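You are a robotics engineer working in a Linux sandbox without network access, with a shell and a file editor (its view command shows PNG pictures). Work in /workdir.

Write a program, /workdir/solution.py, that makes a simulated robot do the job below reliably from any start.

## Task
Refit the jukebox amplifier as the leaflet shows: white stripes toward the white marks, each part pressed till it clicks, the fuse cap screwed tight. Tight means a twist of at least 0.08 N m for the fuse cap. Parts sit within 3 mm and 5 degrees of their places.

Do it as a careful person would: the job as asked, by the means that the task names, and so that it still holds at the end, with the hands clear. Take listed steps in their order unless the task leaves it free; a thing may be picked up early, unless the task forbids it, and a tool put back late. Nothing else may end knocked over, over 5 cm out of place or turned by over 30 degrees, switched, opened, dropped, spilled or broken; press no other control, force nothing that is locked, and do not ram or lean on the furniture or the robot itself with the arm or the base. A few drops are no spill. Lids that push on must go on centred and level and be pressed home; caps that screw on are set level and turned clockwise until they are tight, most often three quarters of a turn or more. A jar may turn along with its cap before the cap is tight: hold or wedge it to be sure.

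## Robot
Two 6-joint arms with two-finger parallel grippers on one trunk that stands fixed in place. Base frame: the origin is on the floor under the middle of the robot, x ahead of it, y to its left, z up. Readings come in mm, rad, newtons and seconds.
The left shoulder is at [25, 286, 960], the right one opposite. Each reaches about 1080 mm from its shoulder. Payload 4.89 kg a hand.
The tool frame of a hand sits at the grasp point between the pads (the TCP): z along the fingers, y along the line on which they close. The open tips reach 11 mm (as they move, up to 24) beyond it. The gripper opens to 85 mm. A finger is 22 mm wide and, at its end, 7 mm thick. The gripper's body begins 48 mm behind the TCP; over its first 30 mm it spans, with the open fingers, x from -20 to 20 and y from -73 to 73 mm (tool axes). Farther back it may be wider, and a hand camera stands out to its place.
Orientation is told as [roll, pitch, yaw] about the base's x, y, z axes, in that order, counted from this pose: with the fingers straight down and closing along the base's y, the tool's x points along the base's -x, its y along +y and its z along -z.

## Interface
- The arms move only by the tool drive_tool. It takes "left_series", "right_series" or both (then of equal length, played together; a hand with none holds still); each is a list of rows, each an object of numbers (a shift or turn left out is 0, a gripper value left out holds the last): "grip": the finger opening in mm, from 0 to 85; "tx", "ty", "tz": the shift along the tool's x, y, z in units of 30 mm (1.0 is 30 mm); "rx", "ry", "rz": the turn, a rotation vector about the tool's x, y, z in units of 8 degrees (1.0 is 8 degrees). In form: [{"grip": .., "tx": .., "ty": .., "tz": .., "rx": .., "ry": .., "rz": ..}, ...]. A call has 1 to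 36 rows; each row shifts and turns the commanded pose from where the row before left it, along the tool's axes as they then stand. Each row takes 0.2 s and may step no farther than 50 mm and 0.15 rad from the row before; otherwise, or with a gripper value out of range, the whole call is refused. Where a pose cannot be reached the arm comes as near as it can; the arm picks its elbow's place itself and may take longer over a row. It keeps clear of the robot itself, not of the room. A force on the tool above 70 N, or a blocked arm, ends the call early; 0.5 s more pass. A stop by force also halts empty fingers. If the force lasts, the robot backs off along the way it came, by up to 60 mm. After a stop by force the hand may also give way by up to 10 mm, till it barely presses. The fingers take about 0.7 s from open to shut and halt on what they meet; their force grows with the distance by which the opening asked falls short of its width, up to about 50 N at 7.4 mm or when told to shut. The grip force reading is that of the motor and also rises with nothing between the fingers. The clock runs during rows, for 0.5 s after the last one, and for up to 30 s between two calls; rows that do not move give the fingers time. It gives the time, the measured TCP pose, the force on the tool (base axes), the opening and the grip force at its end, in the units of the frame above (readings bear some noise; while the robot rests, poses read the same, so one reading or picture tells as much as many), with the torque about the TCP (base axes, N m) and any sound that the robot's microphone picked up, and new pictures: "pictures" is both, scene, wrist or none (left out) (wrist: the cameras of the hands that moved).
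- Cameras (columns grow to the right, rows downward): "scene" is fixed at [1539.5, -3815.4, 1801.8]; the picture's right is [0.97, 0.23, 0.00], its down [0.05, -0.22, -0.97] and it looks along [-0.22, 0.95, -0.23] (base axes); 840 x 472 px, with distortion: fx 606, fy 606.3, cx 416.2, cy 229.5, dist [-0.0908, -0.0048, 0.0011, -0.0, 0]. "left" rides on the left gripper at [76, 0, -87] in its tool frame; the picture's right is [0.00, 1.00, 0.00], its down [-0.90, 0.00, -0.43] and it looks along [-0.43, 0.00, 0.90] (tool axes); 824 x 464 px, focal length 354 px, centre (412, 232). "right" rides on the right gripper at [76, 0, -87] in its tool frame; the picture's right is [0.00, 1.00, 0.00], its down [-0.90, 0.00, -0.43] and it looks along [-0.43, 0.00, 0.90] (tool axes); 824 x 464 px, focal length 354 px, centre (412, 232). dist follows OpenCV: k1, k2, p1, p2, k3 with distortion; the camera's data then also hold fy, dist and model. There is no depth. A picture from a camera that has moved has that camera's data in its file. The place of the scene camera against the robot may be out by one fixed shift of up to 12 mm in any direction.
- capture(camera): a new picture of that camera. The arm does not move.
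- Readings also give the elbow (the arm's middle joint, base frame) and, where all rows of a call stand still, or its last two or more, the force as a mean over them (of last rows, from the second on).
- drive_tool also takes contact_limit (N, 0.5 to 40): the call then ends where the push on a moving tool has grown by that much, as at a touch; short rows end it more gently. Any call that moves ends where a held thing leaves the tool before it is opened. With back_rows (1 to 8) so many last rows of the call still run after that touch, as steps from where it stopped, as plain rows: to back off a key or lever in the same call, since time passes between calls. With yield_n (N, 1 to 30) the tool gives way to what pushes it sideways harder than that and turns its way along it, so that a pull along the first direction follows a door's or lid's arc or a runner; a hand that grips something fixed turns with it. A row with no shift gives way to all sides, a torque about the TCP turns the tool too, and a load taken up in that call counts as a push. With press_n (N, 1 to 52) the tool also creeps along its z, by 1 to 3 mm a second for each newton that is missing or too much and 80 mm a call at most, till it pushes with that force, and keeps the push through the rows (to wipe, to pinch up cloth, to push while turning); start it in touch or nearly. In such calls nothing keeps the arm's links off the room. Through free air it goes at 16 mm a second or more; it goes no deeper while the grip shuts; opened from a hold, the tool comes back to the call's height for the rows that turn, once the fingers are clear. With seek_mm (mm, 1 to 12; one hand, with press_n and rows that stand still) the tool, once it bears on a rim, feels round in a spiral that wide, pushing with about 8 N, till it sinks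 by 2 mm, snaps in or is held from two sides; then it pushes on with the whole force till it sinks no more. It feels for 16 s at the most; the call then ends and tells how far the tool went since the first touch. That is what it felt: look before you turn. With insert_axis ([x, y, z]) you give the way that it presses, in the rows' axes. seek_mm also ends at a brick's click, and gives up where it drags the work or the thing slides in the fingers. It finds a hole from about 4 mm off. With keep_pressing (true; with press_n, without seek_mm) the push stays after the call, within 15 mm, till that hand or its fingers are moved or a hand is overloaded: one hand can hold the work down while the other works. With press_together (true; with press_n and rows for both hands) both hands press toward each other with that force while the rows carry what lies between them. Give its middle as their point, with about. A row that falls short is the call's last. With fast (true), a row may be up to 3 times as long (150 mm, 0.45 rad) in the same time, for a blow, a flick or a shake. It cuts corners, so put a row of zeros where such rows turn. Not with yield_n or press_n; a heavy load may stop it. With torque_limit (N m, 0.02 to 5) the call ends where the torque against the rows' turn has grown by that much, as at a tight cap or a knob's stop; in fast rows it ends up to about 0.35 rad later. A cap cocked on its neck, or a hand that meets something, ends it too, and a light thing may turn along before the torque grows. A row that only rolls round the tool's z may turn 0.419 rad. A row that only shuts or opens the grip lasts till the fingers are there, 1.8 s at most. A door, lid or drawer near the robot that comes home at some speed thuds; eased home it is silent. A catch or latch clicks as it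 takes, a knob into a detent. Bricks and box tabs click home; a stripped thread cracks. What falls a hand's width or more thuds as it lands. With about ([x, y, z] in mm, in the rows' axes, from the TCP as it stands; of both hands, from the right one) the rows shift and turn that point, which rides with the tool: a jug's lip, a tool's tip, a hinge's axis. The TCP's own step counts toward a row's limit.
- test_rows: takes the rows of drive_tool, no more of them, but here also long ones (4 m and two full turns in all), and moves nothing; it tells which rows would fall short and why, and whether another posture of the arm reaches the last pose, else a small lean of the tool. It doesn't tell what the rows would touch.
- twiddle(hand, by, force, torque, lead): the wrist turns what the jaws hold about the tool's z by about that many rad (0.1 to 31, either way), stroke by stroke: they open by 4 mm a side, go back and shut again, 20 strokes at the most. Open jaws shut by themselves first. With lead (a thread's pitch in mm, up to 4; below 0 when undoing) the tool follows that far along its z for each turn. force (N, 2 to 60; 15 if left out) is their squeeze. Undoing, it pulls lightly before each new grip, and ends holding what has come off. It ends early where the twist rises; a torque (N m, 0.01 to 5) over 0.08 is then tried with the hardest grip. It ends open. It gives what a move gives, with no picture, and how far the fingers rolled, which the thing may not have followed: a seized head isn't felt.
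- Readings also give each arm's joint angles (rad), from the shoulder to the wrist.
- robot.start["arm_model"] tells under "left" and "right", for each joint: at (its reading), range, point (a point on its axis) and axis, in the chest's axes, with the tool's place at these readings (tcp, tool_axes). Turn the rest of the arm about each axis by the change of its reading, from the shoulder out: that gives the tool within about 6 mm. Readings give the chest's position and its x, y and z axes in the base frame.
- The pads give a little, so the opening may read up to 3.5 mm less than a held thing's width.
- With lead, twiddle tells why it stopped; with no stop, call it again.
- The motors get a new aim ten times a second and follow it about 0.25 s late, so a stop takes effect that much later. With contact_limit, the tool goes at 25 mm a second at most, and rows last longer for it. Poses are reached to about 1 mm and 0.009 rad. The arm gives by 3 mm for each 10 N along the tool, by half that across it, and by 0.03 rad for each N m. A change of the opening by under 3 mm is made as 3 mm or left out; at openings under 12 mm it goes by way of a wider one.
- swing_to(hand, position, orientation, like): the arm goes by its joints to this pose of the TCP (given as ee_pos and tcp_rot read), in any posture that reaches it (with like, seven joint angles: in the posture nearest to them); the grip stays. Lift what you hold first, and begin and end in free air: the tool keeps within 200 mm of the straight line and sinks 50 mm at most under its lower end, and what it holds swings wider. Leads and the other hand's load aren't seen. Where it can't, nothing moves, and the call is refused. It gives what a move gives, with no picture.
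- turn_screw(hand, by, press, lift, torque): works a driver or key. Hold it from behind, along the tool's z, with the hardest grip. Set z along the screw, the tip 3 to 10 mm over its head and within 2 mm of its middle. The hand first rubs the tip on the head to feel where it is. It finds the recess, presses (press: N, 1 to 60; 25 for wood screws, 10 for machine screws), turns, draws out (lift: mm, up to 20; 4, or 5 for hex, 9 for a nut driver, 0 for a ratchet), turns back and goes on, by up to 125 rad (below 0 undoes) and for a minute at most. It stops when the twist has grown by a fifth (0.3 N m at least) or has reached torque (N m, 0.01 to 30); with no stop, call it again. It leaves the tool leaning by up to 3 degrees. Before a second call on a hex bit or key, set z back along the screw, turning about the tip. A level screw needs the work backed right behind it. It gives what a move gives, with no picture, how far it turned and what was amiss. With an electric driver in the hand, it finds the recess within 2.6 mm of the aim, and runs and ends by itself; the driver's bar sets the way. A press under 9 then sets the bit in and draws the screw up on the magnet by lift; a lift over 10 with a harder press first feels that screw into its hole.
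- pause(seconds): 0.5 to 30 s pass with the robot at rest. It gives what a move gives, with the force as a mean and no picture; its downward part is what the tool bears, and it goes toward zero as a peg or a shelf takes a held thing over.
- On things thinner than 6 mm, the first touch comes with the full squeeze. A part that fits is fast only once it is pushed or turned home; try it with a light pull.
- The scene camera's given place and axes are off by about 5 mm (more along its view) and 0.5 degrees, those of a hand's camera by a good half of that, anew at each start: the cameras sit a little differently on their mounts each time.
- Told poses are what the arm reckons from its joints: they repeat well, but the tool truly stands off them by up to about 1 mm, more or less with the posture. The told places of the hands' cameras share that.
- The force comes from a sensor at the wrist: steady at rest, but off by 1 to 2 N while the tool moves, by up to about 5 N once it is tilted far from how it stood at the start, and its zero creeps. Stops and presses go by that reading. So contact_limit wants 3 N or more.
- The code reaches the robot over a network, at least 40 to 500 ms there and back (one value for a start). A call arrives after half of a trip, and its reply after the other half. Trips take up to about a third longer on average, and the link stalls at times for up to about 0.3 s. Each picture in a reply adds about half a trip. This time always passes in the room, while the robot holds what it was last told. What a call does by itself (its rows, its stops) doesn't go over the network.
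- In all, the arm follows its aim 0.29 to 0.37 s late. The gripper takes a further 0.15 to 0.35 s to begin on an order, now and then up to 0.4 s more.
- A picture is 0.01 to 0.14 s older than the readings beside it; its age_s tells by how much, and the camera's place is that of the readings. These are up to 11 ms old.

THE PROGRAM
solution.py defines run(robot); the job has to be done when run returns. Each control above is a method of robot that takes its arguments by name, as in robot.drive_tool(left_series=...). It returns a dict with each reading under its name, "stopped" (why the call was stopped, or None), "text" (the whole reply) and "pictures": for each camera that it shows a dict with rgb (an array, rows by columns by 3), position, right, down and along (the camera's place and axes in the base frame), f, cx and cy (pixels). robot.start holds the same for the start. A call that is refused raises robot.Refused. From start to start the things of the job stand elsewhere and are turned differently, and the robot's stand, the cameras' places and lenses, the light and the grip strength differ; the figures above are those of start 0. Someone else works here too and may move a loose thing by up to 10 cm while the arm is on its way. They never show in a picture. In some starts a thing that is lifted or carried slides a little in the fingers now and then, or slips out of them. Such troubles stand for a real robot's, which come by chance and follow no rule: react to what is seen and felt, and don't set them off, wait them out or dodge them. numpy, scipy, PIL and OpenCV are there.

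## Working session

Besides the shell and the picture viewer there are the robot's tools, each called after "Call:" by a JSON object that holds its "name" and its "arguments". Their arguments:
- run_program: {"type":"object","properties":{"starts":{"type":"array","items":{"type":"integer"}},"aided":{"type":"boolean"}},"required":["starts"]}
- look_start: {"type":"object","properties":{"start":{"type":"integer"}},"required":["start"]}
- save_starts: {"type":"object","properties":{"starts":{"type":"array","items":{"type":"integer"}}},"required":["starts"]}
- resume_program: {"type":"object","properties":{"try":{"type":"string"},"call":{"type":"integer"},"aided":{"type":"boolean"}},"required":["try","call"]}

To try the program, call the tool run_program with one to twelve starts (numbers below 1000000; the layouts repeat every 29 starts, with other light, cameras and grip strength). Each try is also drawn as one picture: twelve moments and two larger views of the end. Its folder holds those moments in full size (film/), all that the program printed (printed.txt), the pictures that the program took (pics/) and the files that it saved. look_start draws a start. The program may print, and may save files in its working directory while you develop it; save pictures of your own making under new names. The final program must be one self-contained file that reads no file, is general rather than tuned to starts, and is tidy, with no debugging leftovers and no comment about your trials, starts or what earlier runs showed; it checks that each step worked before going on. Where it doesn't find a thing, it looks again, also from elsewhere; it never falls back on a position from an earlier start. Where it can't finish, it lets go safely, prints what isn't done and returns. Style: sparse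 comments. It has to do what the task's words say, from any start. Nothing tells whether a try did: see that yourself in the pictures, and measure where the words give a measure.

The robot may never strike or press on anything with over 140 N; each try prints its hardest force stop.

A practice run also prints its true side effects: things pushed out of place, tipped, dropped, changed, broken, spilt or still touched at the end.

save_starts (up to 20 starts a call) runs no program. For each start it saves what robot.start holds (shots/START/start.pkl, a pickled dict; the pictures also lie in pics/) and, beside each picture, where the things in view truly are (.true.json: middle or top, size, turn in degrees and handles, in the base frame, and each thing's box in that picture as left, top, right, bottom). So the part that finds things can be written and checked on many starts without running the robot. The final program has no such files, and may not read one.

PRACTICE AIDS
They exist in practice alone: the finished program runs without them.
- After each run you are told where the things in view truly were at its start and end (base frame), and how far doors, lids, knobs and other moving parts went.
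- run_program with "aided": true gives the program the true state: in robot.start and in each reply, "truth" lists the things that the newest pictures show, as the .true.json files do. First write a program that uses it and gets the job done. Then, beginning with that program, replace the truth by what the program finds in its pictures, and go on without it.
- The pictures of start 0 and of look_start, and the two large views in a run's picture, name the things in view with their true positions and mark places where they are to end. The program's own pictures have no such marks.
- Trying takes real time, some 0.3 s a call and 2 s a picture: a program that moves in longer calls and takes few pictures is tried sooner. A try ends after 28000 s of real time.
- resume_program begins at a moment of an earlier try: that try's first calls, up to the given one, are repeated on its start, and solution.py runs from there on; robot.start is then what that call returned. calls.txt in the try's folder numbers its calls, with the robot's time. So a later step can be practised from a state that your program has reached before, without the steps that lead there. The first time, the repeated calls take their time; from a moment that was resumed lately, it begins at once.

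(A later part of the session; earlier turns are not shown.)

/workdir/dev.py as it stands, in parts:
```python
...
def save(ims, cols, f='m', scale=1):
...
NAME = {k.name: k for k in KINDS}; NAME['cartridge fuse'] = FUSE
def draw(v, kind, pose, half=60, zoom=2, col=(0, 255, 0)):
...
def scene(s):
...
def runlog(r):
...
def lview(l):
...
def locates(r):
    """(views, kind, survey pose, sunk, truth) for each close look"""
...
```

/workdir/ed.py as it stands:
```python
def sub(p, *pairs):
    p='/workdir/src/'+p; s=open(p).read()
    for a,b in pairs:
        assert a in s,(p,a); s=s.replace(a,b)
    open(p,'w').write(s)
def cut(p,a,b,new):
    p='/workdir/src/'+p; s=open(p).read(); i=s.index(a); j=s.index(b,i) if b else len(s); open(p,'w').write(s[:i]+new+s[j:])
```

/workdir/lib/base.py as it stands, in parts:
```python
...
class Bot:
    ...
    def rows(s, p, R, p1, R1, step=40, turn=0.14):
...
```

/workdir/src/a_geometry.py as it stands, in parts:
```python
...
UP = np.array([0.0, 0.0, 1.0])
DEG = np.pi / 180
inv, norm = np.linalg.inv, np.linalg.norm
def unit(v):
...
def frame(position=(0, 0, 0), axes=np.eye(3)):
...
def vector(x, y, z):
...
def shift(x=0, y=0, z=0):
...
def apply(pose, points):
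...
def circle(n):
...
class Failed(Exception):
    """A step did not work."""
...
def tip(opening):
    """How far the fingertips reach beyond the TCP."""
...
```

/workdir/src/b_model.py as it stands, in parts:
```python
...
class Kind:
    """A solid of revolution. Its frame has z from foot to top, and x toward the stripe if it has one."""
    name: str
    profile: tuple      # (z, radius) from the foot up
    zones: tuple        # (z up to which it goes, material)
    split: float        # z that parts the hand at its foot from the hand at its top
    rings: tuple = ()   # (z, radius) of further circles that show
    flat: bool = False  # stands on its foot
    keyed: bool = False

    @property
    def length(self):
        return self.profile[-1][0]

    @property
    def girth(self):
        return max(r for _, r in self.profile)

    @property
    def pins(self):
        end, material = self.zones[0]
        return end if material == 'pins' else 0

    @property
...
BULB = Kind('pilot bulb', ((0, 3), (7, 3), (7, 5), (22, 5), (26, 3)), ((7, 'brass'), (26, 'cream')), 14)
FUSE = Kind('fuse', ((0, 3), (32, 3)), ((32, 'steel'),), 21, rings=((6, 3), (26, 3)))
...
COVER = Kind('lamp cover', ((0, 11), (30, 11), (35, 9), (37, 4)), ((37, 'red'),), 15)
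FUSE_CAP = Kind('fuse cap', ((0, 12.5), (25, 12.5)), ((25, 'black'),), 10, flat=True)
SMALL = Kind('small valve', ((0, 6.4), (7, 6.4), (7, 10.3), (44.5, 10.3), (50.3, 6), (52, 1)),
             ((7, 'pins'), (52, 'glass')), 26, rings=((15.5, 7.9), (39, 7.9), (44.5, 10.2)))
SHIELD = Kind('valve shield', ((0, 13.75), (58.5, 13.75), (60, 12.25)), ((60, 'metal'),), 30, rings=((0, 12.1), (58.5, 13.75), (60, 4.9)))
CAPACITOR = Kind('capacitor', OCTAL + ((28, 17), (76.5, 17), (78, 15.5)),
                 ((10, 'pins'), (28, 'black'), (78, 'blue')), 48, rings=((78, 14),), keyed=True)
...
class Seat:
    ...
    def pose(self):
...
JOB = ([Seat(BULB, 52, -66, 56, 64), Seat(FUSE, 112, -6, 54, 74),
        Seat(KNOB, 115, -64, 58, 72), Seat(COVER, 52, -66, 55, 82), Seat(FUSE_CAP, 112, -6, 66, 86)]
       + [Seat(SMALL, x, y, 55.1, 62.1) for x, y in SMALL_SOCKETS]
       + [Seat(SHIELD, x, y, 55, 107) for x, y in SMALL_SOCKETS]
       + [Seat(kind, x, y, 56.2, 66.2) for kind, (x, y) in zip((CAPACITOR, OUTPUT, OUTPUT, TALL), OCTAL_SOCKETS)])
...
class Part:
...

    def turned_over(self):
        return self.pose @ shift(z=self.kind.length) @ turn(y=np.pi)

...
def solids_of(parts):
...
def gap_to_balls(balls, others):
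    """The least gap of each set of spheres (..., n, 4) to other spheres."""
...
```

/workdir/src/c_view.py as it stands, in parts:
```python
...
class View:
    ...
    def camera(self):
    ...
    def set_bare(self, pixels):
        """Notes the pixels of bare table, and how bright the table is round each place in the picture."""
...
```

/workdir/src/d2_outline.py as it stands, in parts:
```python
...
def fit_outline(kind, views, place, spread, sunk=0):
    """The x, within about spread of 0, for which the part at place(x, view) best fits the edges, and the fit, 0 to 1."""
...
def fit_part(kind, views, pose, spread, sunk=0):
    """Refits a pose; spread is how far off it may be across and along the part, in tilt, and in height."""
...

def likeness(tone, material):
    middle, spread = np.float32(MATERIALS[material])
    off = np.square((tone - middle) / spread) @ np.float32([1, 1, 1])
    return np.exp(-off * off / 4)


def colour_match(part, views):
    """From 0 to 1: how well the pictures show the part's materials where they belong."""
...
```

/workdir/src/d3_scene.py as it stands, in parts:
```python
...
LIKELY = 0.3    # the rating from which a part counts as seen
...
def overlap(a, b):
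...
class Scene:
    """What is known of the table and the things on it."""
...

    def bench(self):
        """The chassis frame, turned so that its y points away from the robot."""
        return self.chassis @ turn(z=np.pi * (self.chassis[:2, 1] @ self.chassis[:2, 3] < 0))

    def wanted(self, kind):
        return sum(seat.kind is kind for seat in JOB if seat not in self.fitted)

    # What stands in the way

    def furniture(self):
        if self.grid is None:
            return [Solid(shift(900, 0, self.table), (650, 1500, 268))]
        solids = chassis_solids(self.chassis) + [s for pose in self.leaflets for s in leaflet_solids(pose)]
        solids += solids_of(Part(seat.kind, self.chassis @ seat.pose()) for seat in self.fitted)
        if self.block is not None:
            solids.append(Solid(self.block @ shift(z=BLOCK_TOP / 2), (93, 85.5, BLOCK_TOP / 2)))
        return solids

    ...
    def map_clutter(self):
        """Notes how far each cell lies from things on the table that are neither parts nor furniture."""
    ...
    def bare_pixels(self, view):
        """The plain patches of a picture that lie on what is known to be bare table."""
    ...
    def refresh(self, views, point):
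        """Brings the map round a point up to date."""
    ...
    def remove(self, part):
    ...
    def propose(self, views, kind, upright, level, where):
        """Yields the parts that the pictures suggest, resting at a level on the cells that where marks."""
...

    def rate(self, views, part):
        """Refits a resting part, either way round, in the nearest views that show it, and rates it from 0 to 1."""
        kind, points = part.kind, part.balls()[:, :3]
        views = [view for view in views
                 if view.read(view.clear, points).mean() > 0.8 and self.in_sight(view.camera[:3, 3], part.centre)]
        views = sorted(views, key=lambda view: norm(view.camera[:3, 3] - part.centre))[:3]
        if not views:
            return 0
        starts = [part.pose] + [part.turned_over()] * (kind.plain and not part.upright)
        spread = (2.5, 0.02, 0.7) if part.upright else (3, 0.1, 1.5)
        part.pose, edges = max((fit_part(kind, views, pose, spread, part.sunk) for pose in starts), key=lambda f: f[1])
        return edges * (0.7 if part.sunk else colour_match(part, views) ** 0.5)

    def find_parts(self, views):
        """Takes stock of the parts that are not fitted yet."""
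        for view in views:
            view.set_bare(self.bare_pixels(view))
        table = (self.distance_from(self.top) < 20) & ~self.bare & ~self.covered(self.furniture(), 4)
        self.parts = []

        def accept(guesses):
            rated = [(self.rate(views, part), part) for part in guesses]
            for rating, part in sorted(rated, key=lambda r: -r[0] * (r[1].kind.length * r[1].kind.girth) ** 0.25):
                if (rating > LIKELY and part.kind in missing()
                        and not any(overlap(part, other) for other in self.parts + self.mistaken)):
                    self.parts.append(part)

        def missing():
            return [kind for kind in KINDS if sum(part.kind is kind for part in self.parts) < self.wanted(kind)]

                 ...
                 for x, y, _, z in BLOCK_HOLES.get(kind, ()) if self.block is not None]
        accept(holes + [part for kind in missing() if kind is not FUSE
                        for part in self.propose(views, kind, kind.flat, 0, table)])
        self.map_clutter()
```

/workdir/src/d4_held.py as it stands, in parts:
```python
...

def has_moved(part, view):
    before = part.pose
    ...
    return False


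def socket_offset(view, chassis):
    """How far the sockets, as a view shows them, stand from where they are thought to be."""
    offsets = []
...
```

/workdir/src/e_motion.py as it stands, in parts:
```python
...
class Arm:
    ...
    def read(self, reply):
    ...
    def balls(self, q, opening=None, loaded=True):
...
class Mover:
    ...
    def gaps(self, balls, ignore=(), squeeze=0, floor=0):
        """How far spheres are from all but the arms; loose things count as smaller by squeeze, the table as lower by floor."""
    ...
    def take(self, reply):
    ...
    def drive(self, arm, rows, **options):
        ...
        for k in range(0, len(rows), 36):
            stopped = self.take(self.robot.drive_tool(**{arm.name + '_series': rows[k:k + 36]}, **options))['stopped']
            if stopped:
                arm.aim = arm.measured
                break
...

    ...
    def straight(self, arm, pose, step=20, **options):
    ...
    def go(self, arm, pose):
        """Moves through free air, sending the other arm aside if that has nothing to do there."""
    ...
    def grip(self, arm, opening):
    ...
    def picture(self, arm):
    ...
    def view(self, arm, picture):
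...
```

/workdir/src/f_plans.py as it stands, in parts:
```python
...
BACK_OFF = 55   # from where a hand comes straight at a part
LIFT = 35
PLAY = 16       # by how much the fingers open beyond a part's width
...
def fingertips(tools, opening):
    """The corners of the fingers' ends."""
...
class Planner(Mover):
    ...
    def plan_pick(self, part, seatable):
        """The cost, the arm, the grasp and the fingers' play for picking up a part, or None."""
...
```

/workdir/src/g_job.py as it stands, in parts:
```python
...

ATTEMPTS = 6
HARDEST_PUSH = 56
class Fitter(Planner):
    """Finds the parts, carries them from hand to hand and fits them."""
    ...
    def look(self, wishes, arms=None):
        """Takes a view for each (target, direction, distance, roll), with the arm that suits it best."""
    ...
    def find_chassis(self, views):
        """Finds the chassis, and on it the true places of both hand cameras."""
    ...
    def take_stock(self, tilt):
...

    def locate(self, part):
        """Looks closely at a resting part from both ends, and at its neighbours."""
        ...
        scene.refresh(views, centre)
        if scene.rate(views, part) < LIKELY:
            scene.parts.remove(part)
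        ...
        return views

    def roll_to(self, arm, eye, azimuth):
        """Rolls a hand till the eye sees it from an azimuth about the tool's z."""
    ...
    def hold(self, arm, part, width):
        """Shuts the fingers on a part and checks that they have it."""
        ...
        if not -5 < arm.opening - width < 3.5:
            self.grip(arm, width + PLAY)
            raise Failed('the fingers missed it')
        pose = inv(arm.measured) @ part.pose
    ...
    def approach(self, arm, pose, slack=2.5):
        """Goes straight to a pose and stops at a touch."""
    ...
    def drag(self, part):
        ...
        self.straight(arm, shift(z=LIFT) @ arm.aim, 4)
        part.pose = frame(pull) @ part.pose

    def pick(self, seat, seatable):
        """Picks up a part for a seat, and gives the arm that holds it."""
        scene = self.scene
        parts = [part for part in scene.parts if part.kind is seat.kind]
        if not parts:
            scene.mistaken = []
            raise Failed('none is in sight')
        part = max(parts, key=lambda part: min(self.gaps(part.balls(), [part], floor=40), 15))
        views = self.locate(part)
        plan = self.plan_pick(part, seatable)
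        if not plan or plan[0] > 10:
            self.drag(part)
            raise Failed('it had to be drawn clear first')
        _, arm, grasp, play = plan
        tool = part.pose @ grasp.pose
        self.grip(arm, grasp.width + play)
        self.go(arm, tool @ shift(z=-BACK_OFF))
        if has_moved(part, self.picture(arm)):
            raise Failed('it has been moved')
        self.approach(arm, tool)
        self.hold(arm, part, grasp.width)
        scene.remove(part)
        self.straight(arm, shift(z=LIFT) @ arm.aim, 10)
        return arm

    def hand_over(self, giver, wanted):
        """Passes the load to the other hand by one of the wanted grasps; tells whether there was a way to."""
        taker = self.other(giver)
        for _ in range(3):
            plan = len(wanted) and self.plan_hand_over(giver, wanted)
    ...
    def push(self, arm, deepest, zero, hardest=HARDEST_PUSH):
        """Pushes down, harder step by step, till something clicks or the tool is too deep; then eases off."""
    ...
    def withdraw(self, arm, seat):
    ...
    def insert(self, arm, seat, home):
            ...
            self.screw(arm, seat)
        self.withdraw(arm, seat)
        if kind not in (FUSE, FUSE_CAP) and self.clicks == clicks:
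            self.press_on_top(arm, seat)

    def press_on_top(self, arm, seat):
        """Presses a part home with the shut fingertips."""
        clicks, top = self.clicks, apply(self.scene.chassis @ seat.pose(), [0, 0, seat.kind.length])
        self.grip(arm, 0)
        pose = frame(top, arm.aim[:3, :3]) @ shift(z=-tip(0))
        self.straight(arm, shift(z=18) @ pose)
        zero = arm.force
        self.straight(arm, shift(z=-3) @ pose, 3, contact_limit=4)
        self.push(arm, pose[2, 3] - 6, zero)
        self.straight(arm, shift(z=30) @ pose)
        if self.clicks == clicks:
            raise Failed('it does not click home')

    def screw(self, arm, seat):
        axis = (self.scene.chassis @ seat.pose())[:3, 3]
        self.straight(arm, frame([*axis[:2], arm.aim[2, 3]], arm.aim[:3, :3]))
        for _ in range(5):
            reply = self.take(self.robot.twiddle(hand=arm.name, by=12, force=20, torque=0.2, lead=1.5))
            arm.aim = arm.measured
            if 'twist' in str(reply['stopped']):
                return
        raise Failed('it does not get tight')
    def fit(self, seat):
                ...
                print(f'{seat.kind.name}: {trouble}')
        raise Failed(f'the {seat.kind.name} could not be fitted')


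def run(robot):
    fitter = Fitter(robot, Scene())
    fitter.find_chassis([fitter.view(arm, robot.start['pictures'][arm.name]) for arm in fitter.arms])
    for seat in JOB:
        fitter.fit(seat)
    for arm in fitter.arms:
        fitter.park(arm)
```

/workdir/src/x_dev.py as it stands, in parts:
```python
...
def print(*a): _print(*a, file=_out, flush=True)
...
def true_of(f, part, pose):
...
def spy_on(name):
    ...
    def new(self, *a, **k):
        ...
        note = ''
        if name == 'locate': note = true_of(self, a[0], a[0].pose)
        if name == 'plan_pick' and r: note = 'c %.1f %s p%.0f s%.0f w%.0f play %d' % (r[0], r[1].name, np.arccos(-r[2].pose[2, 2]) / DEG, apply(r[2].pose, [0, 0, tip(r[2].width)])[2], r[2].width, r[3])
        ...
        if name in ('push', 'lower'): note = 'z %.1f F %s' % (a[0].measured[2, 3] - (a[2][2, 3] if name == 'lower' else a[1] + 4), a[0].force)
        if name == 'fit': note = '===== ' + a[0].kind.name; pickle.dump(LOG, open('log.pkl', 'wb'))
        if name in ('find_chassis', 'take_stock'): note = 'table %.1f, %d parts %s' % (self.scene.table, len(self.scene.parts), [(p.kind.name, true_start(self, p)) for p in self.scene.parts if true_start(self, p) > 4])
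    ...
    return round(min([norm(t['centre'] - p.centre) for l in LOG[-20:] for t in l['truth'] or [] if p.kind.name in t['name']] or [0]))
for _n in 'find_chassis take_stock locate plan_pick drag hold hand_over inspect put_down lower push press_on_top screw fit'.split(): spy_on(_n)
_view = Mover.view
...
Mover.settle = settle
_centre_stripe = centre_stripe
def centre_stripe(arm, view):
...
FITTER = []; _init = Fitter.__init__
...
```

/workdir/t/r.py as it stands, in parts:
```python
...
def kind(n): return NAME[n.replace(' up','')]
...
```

View /workdir/view/m.png

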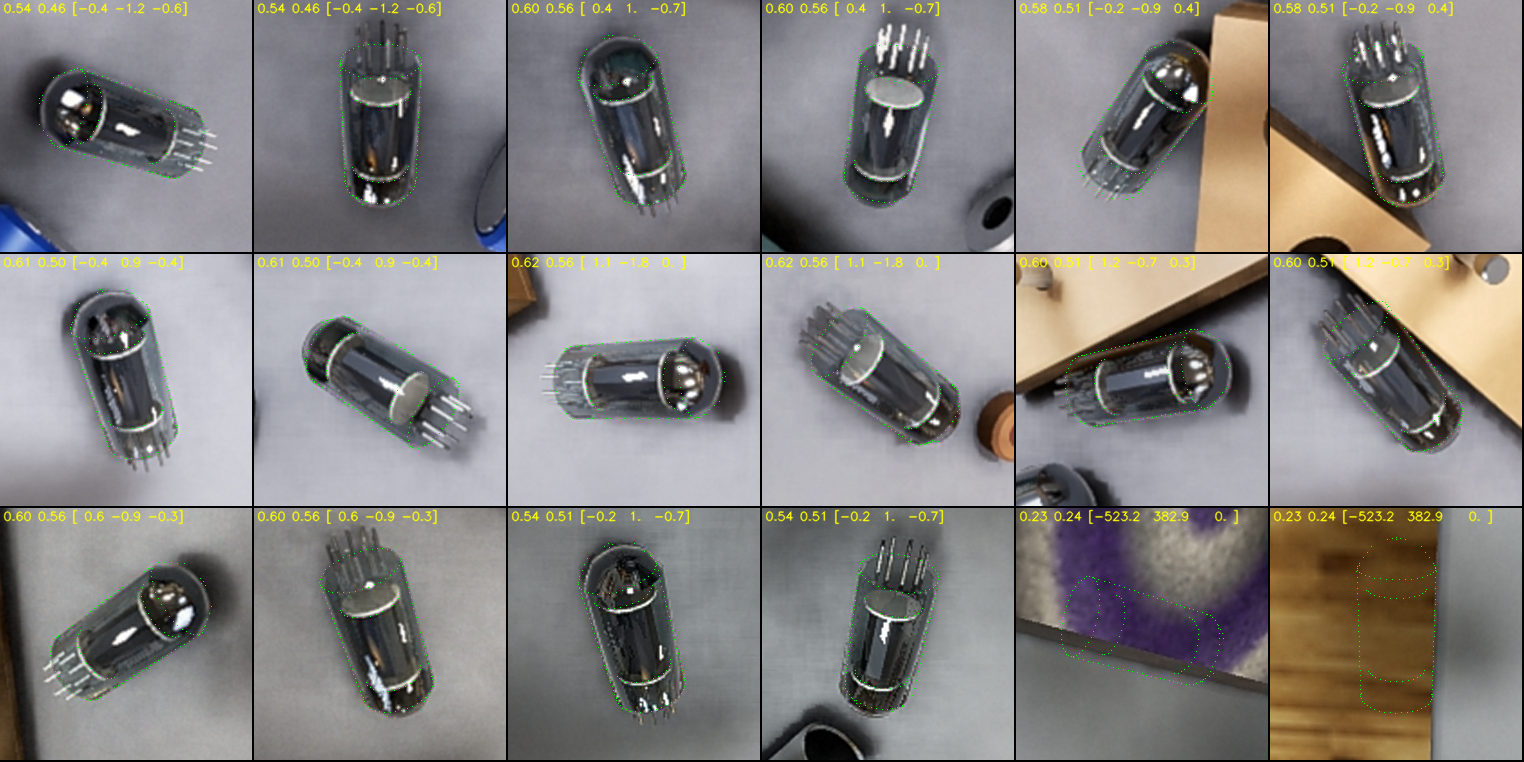

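```bash
cd /workdir && python - <<'E'
from ed import *
sub('b_model.py',
("""    flat: bool = False  # stands""","""    dark: tuple = ()    # (z, radius) of a circle that is darker than its like at the other end
    flat: bool = False  # stands"""),
("""    @property
    def plain(self):
        \"\"\"Whether its ends are alike in colour.\"\"\"
        return len({material for _, material in self.zones} - {'pins'}) == 1

""",""),
("rings=((15.5, 7.9), (39, 7.9), (44.5, 10.2)))","rings=((15.5, 7.9), (39, 7.9), (44.5, 10.2)), dark=(44, 3.5))"),
("""((60, 'metal'),), 30, rings=((0, 12.1), (58.5, 13.75), (60, 4.9)))""","""((60, 'metal'),), 30,
              rings=((0, 12.1), (58.5, 13.75), (60, 4.9)), dark=(0, 8.5))"""))
sub('d2_outline.py',("def likeness(",'''def right_way_round(kind, views, pose):
    """From -1 to 1: how far the end that should be the darker one is so."""
    if not kind.dark:
        return 0
    lights = []
    for z in (kind.dark[0], kind.length - kind.dark[0]):
        outward = np.sign(2 * z - kind.length)
        ring = apply(pose, kind.dark[1] * vector(np.cos(circle(16)), np.sin(circle(16)), 0) + z * UP)
        facing = [outward * unit(view.camera[:3, 3] - ring.mean(0)) @ pose[:3, 2] for view in views]
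        if max(facing) < 0.15:
            return 0
        lights.append(np.median(views[np.argmax(facing)].read(views[np.argmax(facing)].tone, ring)[:, 0]))
    return np.tanh(2 * (lights[1] - lights[0]))


def likeness('''))
cut('d3_scene.py',"        starts = [part.pose] + [part.turned","    def find_parts",'''        starts, spread = [part.pose], (2.5, 0.02, 0.7)
        if part.lies:
            ways = [part.pose] + [part.turned_over()] * (kind in (SMALL, SHIELD, COVER))
            starts, spread = [frame(side * np.cross(UP, pose[:3, 2])) @ pose for pose in ways for side in sides], (3, 0.1, 1.5)
        part.pose, edges = max((fit_part(kind, views, pose, spread, part.sunk) for pose in starts),
                               key=lambda fit: fit[1] + 0.08 * right_way_round(kind, views, fit[0]))
        return edges * (0.7 if part.sunk else colour_match(part, views) ** 0.5)

''')
sub('d3_scene.py',("def rate(self, views, part):","def rate(self, views, part, sides=(0,)):"))
sub('b_model.py',("    def turned_over(","""    @property
    def lies(self):
        return abs(self.pose[2, 2]) < 0.8

    def turned_over("""))
sub('g_job.py',("if scene.rate(views, part) < LIKELY:","if scene.rate(views, part, (0, -4, 4)) < LIKELY:"))
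E
cat > t/f.py <<'E'
from dev import *
ims=[]
for r in ('023_start28','023_start19','022_start0'):
  for V,k,p,sunk,t,_ in locates(r):
    if k in (SMALL,SHIELD,COVER):
        t0=time.time()
        F=[max((fit_part(k,V,frame(s*np.cross(UP,q[:3,2]))@q,(3,.1,1.5)) for s in (0,-4,4)),key=lambda f:f[1]) for q in (p,Part(k,p).turned_over())]
        print(r,k.name,['%.2f %.2f'%(f[1],right_way_round(k,V,f[0])) for f in F],(Part(k,max(F,key=lambda f:f[1])[0]).centre-t['centre']).round(1),'%.1fs'%(time.time()-t0))
E
./py t/f.py
```

```text
023_start28 lamp cover ['0.78 0.00', '0.66 0.00'] [-0.3 -0.5  0.1] 0.1s
023_start28 small valve ['0.54 -0.82', '0.48 0.66'] [-0.4 -1.2 -0.6] 0.2s
023_start28 valve shield ['0.52 -1.00', '0.59 1.00'] [ 0.1 -0.1 -0. ] 0.2s
023_start28 valve shield ['0.38 -0.96', '0.40 1.00'] [-3.1 -2.1 -0.5] 0.2s
023_start28 valve shield ['0.46 -0.94', '0.53 0.94'] [ 0.5 -0.2  0.7] 0.2s
023_start28 small valve ['0.62 0.37', '0.56 -0.22'] [ 0.4  1.  -0.6] 0.2s
023_start28 small valve ['0.58 0.05', '0.52 -0.15'] [ 0.  -1.1 -0.1] 0.2s
023_start19 lamp cover ['0.84 0.00', '0.62 0.00'] [-0.1  0.4 -0.2] 0.1s
023_start19 valve shield ['0.53 1.00', '0.43 -1.00'] [-0.  -0.4 -0.4] 0.2s
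023_start19 small valve ['0.61 0.63', '0.50 -0.73'] [-0.4  0.9 -0.4] 0.2s
023_start19 valve shield ['0.58 0.98', '0.51 -0.98'] [-0.5 -1.2 -0.4] 0.2s
023_start19 small valve ['0.64 0.04', '0.58 -0.49'] [ 1.  -1.8 -0. ] 0.2s
023_start19 small valve ['0.60 -0.10', '0.51 0.19'] [ 1.2 -0.7  0.3] 0.2s
023_start19 valve shield ['0.43 -0.03', '0.54 0.99'] [-0.2 -0.7 -0.4] 0.2s
022_start0 lamp cover ['0.86 0.00', '0.64 0.00'] [ 0.1 -0.1  0.1] 0.1s
022_start0 small valve ['0.60 0.01', '0.56 -0.05'] [ 0.6 -0.9 -0.3] 0.2s
022_start0 small valve ['0.54 0.62', '0.51 -0.29'] [-0.2  1.  -0.7] 0.2s
022_start0 small valve ['0.23 -0.73', '0.24 0.52'] [-523.2  382.9    0. ] 0.2s
```

```bash
cd /workdir && python - <<'E'
from ed import *
sub('b_model.py',("dark=(44, 3.5)","dark=(38, 5)"))
sub('d2_outline.py',("""        lights.append(np.median(views[np.argmax(facing)].read(views[np.argmax(facing)].tone, ring)[:, 0]))
""","""        view = views[np.argmax(facing)]
        lights.append(np.percentile(view.read(view.tone, ring)[:, 0], 25))
"""))
E
./py t/f.py | grep small; cat > t/h.py <<'E'
from dev import *
V,k,p,sunk,t,_=[l for l in locates('023_start28') if l[1] is SHIELD][1]
ims=[]
for q in (p,Part(k,p).turned_over()):
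  print(Part(k,q).centre-t['centre'], t['yaw'], np.arctan2(q[1,2],q[0,2])/DEG)
  for s in (-6,-4,-2,0,2,4,6):
    P,e=fit_part(k,V,frame(s*np.cross(UP,q[:3,2]))@q,(3,.1,1.5)); print(s,'%.2f'%e,Part(k,P).centre-t['centre'])
  P,e=fit_part(k,V,frame(t['centre']-Part(k,q).centre)@q,(1,.1,.5)); print('true %.2f'%e,Part(k,P).centre-t['centre'])
E
./py t/h.py
```

```text
023_start28 small valve ['0.54 0.98', '0.48 -0.98'] [-0.4 -1.2 -0.6] 0.2s
023_start28 small valve ['0.62 0.97', '0.56 -0.96'] [ 0.4  1.  -0.6] 0.2s
023_start28 small valve ['0.58 0.92', '0.52 -0.78'] [ 0.  -1.1 -0.1] 0.2s
023_start19 small valve ['0.61 0.60', '0.50 -0.75'] [-0.4  0.9 -0.4] 0.2s
023_start19 small valve ['0.64 0.95', '0.58 -0.95'] [ 1.  -1.8 -0. ] 0.2s
023_start19 small valve ['0.60 0.70', '0.51 -0.63'] [ 1.2 -0.7  0.3] 0.2s
022_start0 small valve ['0.60 0.93', '0.56 -0.94'] [ 0.6 -0.9 -0.3] 0.2s
022_start0 small valve ['0.54 0.22', '0.51 -0.89'] [-0.2  1.  -0.7] 0.2s
022_start0 small valve ['0.23 -0.13', '0.24 0.37'] [-523.2  382.9    0. ] 0.2s
[-4.21 -3.08 -0.05] 46.0 134.72680159731496
-6 0.38 [-3.05 -0.36 -1.1 ]
-4 0.37 [-3.3  -0.15 -0.77]
-2 0.38 [-4.29 -0.93 -0.42]
0 0.38 [-4.33 -0.99 -0.4 ]
2 0.38 [-4.37 -0.99 -0.37]
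4 0.34 [-4.7  -1.76 -0.57]
6 0.33 [-1.78 -4.55  0.09]
true 0.49 [ 0.21 -0.13 -0.22]
[-4.21 -3.08 -0.05] 46.0 -45.273198402685026
-6 0.36 [-3.83 -2.55 -0.15]
-4 0.38 [-3.32 -2.16 -0.91]
-2 0.42 [-2.71 -2.48 -0.01]
0 0.40 [-3.14 -2.06 -0.46]
2 0.41 [-2.96 -2.09 -0.41]
4 0.39 [-2.96 -2.12 -0.26]
6 0.39 [-1.81 -1.62 -0.15]
true 0.52 [ 0.06  0.16 -0.32]
```

```bash
cd /workdir && python - <<'E'
from ed import *
cut('d3_scene.py',"        starts, spread = [part.pose], (2.5","    def find_parts",'''        ways = [part.pose] + [part.turned_over()] * (part.lies and kind in (SMALL, SHIELD, COVER))
        fits = [fit_part(kind, views, pose, (3, 0.1, 1.5) if part.lies else (2.5, 0.02, 0.7), part.sunk) for pose in ways]
        if part.lies:
            fits += [fit_part(kind, views, frame(side * np.cross(UP, pose[:3, 2])) @ pose, (1.2, 0.06, 0.8))
                     for pose, _ in fits for side in sides]
        part.pose, edges = max(fits, key=lambda fit: fit[1] + 0.08 * right_way_round(kind, views, fit[0]))
        return edges * (0.7 if part.sunk else colour_match(part, views) ** 0.5)

''')
sub('d3_scene.py',("sides=(0,)","sides=()"))
sub('g_job.py',("(0, -4, 4)","(-5, -3, 0, 3, 5)"))
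E
cat > t/f.py <<'E'
from dev import *
S=Scene(); S.in_sight=lambda *a: True
for r in sys.argv[1:]:
  out=[]
  for V,k,p,sunk,t,_ in locates(r):
        P=Part(k,p,sunk); e=S.rate(V,P,(-5,-3,0,3,5))
        out.append('%s %.2f %.1f'%(k.name[:7],e,norm(P.centre-t['centre']) if t else -1))
  print(r,'; '.join(out))
E
./py t/f.py 023_start28 023_start19 022_start0
```

```text
Traceback (most recent call last):
  File "/workdir/t/f.py", line 6, in <module>
    P=Part(k,p,sunk); e=S.rate(V,P,(-5,-3,0,3,5))
                        ~~~~~~^^^^^^^^^^^^^^^^^^^
  File "/workdir/src/d3_scene.py", line 197, in rate
    ways = [part.pose] + [part.turned_over()] * (part.lies and kind in (SMALL, SHIELD, COVER))
                         ~~~~~~~~~~~~~~~~~~~~~^~~~~~~~~~~~~~~~~~~~~~~~~~~~~~~~~~~~~~~~~~~~~~~~
TypeError: can't multiply sequence by non-int of type 'numpy.bool'
```

```bash
cd /workdir && sed -i 's/return abs(self.pose\[2, 2\]) < 0.8/return bool(abs(self.pose[2, 2]) < 0.8)/' src/b_model.py && ./py t/f.py 023_start28 023_start19 022_start0
cat > t/h.py <<'E'
from dev import *
rng=np.random.default_rng(0); ims=[]
for r in sys.argv[1:]:
  d,L=runlog(r)
  for a,l in zip(L,L[1:]):
    if a['tag'][-1:]==('locate',) and l['tag'][-1:]==('fit',):
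        v=lview(l); v.set_bare(v.plain == np.bincount(v.plain.ravel())[1:].argmax() + 1)
        k,p,sunk=min(l['parts'],key=lambda p:norm(apply(p[1],[0,0,NAME[p[0]].length/2])-apply(v.tool,[0,0,60]))); k=NAME[k]
        def test(p):
            P,e=fit_part(k,[v],p,(2,.03,.3),sunk); return e,colour_match(Part(k,P),[v]),norm(Part(k,P).centre-Part(k,p).centre)
        bad=[test(shift(m*np.cos(a),m*np.sin(a))@p) for m in (15,30,60) for a in circle(6)]
        print(k.name[:8],np.array(test(p)),'%.2f'%(test(p)[0]*test(p)[1]**.5),'moved best',np.sort([e*c**.5 for e,c,_ in bad])[-3:])
        ims.append(draw(v,k,p,110,1))
save(ims,8)
E
./py t/h.py 023_start28 023_start19 022_start0
```

```text
023_start28 volume  0.57 1.2; lamp co 0.71 0.6; fuse ca 0.56 1.9; small v 0.44 1.4; valve s 0.50 0.2; valve s 0.49 0.9; valve s 0.51 0.8; pilot b 0.72 0.9; small v 0.52 1.4; small v 0.45 1.0; fuse 0.46 0.8; capacit 0.67 3.0
023_start19 lamp co 0.80 0.4; volume  0.59 1.5; valve s 0.54 0.3; fuse ca 0.64 0.8; small v 0.55 0.8; valve s 0.52 1.2; small v 0.57 2.1; small v 0.50 1.4; valve s 0.51 0.9; pilot b 0.69 1.1; fuse 0.49 0.9; capacit 0.69 1.1; output  0.55 2.0; output  0.53 1.1; tall va 0.57 1.6
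022_start0 pilot b 0.72 0.8; fuse 0.54 0.4; volume  0.61 1.6; lamp co 0.83 0.2; fuse ca 0.69 1.1; small v 0.52 1.1; small v 0.48 1.2; small v 0.07 648.1
capacito [0.75 0.74 1.06] 0.65 moved best [0.16 0.18 0.21]
capacito [0.71 0.93 1.09] 0.69 moved best [0.14 0.26 0.38]
output v [0.54 0.81 0.54] 0.48 moved best [0.2  0.25 0.26]
output v [0.54 0.79 0.22] 0.48 moved best [0.18 0.19 0.21]
tall val [0.68 0.75 0.48] 0.59 moved best [0.16 0.16 0.33]
pilot bu [0.83 0.8  0.71] 0.74 moved best [0.14 0.15 0.18]
fuse [0.66 0.58 0.15] 0.50 moved best [0.06 0.08 0.3 ]
volume k [0.73 0.95 0.35] 0.71 moved best [0.17 0.18 0.24]
lamp cov [0.94 0.88 0.14] 0.88 moved best [0.11 0.25 0.28]
fuse cap [0.79 0.96 0.52] 0.77 moved best [0.19 0.22 0.28]
small va [0.46 0.65 0.4 ] 0.37 moved best [0.11 0.13 0.19]
small va [0.54 0.71 1.76] 0.46 moved best [0.23 0.25 0.29]
```

View /workdir/view/m.png

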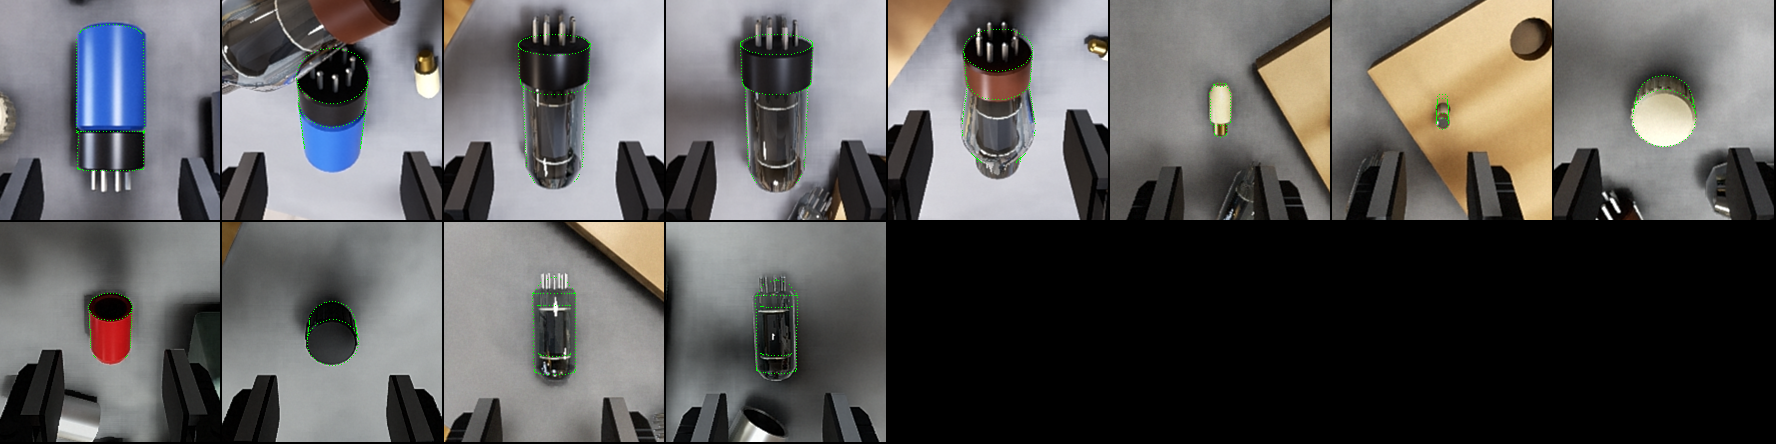

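```bash
cd /workdir && python - <<'E'
from ed import *
cut('d4_held.py',"def has_moved(","def socket_offset",'')
sub('d3_scene.py',("    def find_parts(self, views):",'''    def still_there(self, view, part):
        """Rates from 0 to 1 how well one more view shows a part where it was seen."""
        view.set_bare(self.bare_pixels(view))
        pose, edges = fit_part(part.kind, [view], part.pose, (2, 0.03, 0.3), part.sunk)
        there = Part(part.kind, pose)
        return edges * (norm(there.centre - part.centre) < 3.5) * (0.7 if part.sunk else colour_match(there, [view]) ** 0.5)

    def find_parts(self, views):'''),
("""                if (rating > LIKELY and part.kind in missing()
                        and not any(overlap(part, other) for other in self.parts + self.mistaken)):
""","""                known_false = any(p.kind is part.kind and norm(p.centre - part.centre) < 8 for p in self.mistaken)
                taken = any(overlap(part, other) for other in self.parts)
                if rating > LIKELY and part.kind in missing() and not (known_false or taken):
"""))
cut('g_job.py',"    def locate(self","    def roll_to",'''    def look_closely(self, part):
        """Two near views of a part, from its two ends if it lies."""
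        along = unit(part.pose[:3, 2 if part.lies else 0] * [1, 1, 0])
        arm = min(self.arms, key=lambda arm: norm(part.centre - arm.chain.base))
        return self.look([(part.centre, 0.55 * side * along - UP, 175, None) for side in (-1, 1)], [arm])

    def locate(self, part):
        """Refits a resting part and its neighbours from near by, and gives its rating."""
        scene, views = self.scene, self.look_closely(part)
        scene.refresh(views, part.centre)
        rating = scene.rate(views, part, (-5, -3, 0, 3, 5))
        if rating < LIKELY:
            scene.parts.remove(part)
            scene.mistaken.append(part)
            raise Failed('it is not where it was seen')
        for other in scene.parts:
            if other is not part and gap_to_balls(other.balls(), part.balls()) < 40:
                before = other.pose
                if scene.rate(views, other) < LIKELY:
                    other.pose = before
        scene.map_clutter()
        return rating

    def height_in(self, seat):
        """How far above home a part stands in its seat."""
        part = self.scene.seated(seat)
        x, score = fit_outline(seat.kind, self.look_closely(part), lambda x, _: shift(*x) @ part.pose, [0.8, 0.8, 4], part.sunk)
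        if score < LIKELY:
            raise Failed('it does not stand in its place')
        return x[2]

''')
cut('g_job.py',"    def pick(self","    def hand_over",'''    def pick(self, seat, seatable):
        """Picks up a part for a seat, and gives the arm that holds it."""
        scene, drags = self.scene, 0
        for doubt in (0.7, 0.6, 0.5, 0.4, 0.3):
            parts = [part for part in scene.parts if part.kind is seat.kind]
            if not parts:
                scene.mistaken = []
                raise Failed('none is in sight')
            part = max(parts, key=lambda part: min(self.gaps(part.balls(), [part], floor=40), 15))
            rating = self.locate(part)
            plan = self.plan_pick(part, seatable)
            if not plan or plan[0] > 10 + 3 * drags and part.lies:
                self.drag(part)
                self.take_stock(0)
                drags += 1
                continue
            _, arm, grasp, play = plan
            tool = part.pose @ grasp.pose
            self.grip(arm, grasp.width + play)
            self.go(arm, tool @ shift(z=-BACK_OFF))
            if scene.still_there(self.picture(arm), part) > doubt * rating:
                self.approach(arm, tool)
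                self.hold(arm, part, grasp.width)
                scene.remove(part)
                self.straight(arm, shift(z=LIFT) @ arm.aim, 10)
                return arm
        raise Failed('it cannot be picked up')

''')
sub('g_job.py',("""        part.pose = frame(pull) @ part.pose
""",""),
("""            self.grip(arm, width + PLAY)
            raise""","""            self.grip(arm, width + 10)
            self.straight(arm, arm.aim @ shift(z=-BACK_OFF), 10)
            raise"""),
("ATTEMPTS = 6","ATTEMPTS = 8"))
cut('g_job.py',"        self.withdraw(arm, seat)\n        if kind not","    def screw",'''        self.withdraw(arm, seat)
        if kind in (FUSE, FUSE_CAP):
            if self.height_in(seat) > 2.5:
                raise Failed('it stands too high')
        elif self.clicks == clicks:
            self.press_on_top(arm, seat, arm.aim)

    def press_on_top(self, arm, seat, above):
        """Presses a part home with the shut fingertips."""
        part = self.scene.seated(seat)
        part.pose = shift(z=self.height_in(seat)) @ part.pose
        clicks, top = self.clicks, apply(part.pose, [0, 0, seat.kind.length])
        pose = frame(top, above[:3, :3]) @ shift(z=-tip(0))
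        self.scene.parts.append(part)
        self.grip(arm, 0)
        self.go(arm, shift(z=18) @ pose)
        zero = arm.force
        self.straight(arm, shift(z=-3) @ pose, 3, contact_limit=4)
        self.push(arm, pose[2, 3] - 12, zero)
        self.straight(arm, shift(z=30) @ pose)
        if self.clicks == clicks:
            raise Failed('it does not click home')
        self.scene.parts.remove(part)

''')
cut('g_job.py',"def run(robot)",None,'''def run(robot):
    fitter = Fitter(robot, Scene())
    try:
        fitter.work([fitter.view(arm, robot.start['pictures'][arm.name]) for arm in fitter.arms])
    except Failed as trouble:
        print(f'Stopped: {trouble}.')
    fitter.clear_away()
    left = [seat.kind.name for seat in JOB if seat not in fitter.scene.fitted]
    print('Not fitted: ' + ', '.join(left) if left else 'All parts are fitted.')
''')
sub('g_job.py',("""        raise Failed(f'the {seat.kind.name} could not be fitted')
""","""        raise Failed(f'the {seat.kind.name} could not be fitted')

    def work(self, views):
        self.find_chassis(views)
        for seat in JOB:
            self.fit(seat)

    def clear_away(self):
        \"\"\"Puts down what the hands still hold, and takes them away from the work.\"\"\"
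        for arm in self.arms:
            for step in (self.put_down, self.park) if arm.load else (self.park,):
                try:
                    step(arm)
                except Failed as trouble:
                    print(f'{arm.name} arm: {trouble}')
"""))
sub('d3_scene.py',("""    # What stands in the way
""","""    def seated(self, seat):
        return Part(seat.kind, self.chassis @ seat.pose(), (seat.mouth - seat.z) * (seat.kind in (BULB, FUSE)))

    # What stands in the way
"""),("solids_of(Part(seat.kind, self.chassis @ seat.pose()) for seat in self.fitted)","solids_of(map(self.seated, self.fitted))"),
("""        accept(holes + [part for kind in missing() if kind is not FUSE
                        for part in self.propose(views, kind, kind.flat, 0, table)])
""","""        accept(holes + [part for kind in missing() if kind is not FUSE
                        for part in self.propose(views, kind, kind.flat, 0, table)])
"""))
sub('e_motion.py',("""            stopped = self.take(self.robot.drive_tool(**{arm.name + '_series': rows[k:k + 36]}, **options))['stopped']
""","""            try:
                reply = self.robot.drive_tool(**{arm.name + '_series': rows[k:k + 36]}, **options)
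            except self.robot.Refused as refusal:
                arm.aim = arm.measured
                raise Failed(refusal) from refusal
            stopped = self.take(reply)['stopped']
"""))
sub('x_dev.py',("'find_chassis take_stock locate","'find_chassis height_in take_stock locate"),
("        if name == 'fit': note","        if name == 'height_in': note = '%.1f' % r\n        if name == 'fit': note"),
("_centre_stripe = ","_still = Scene.still_there\ndef still(self, view, part):\n    r = _still(self, view, part); print('    still %.2f' % r, true_of(FITTER[0], part, part.pose)); return r\nScene.still_there = still\n_centre_stripe = "),
("note = true_of(self, a[0], a[0].pose)","note = '%.2f ' % r + true_of(self, a[0], a[0].pose)"))
E
bash build.sh dev; rm -rf runs/00* runs/01[0-8]*; df -h . | tail -1
```

```text
1975 solution.py
/dev/vda        252G  3.2G   78G   4% /
```

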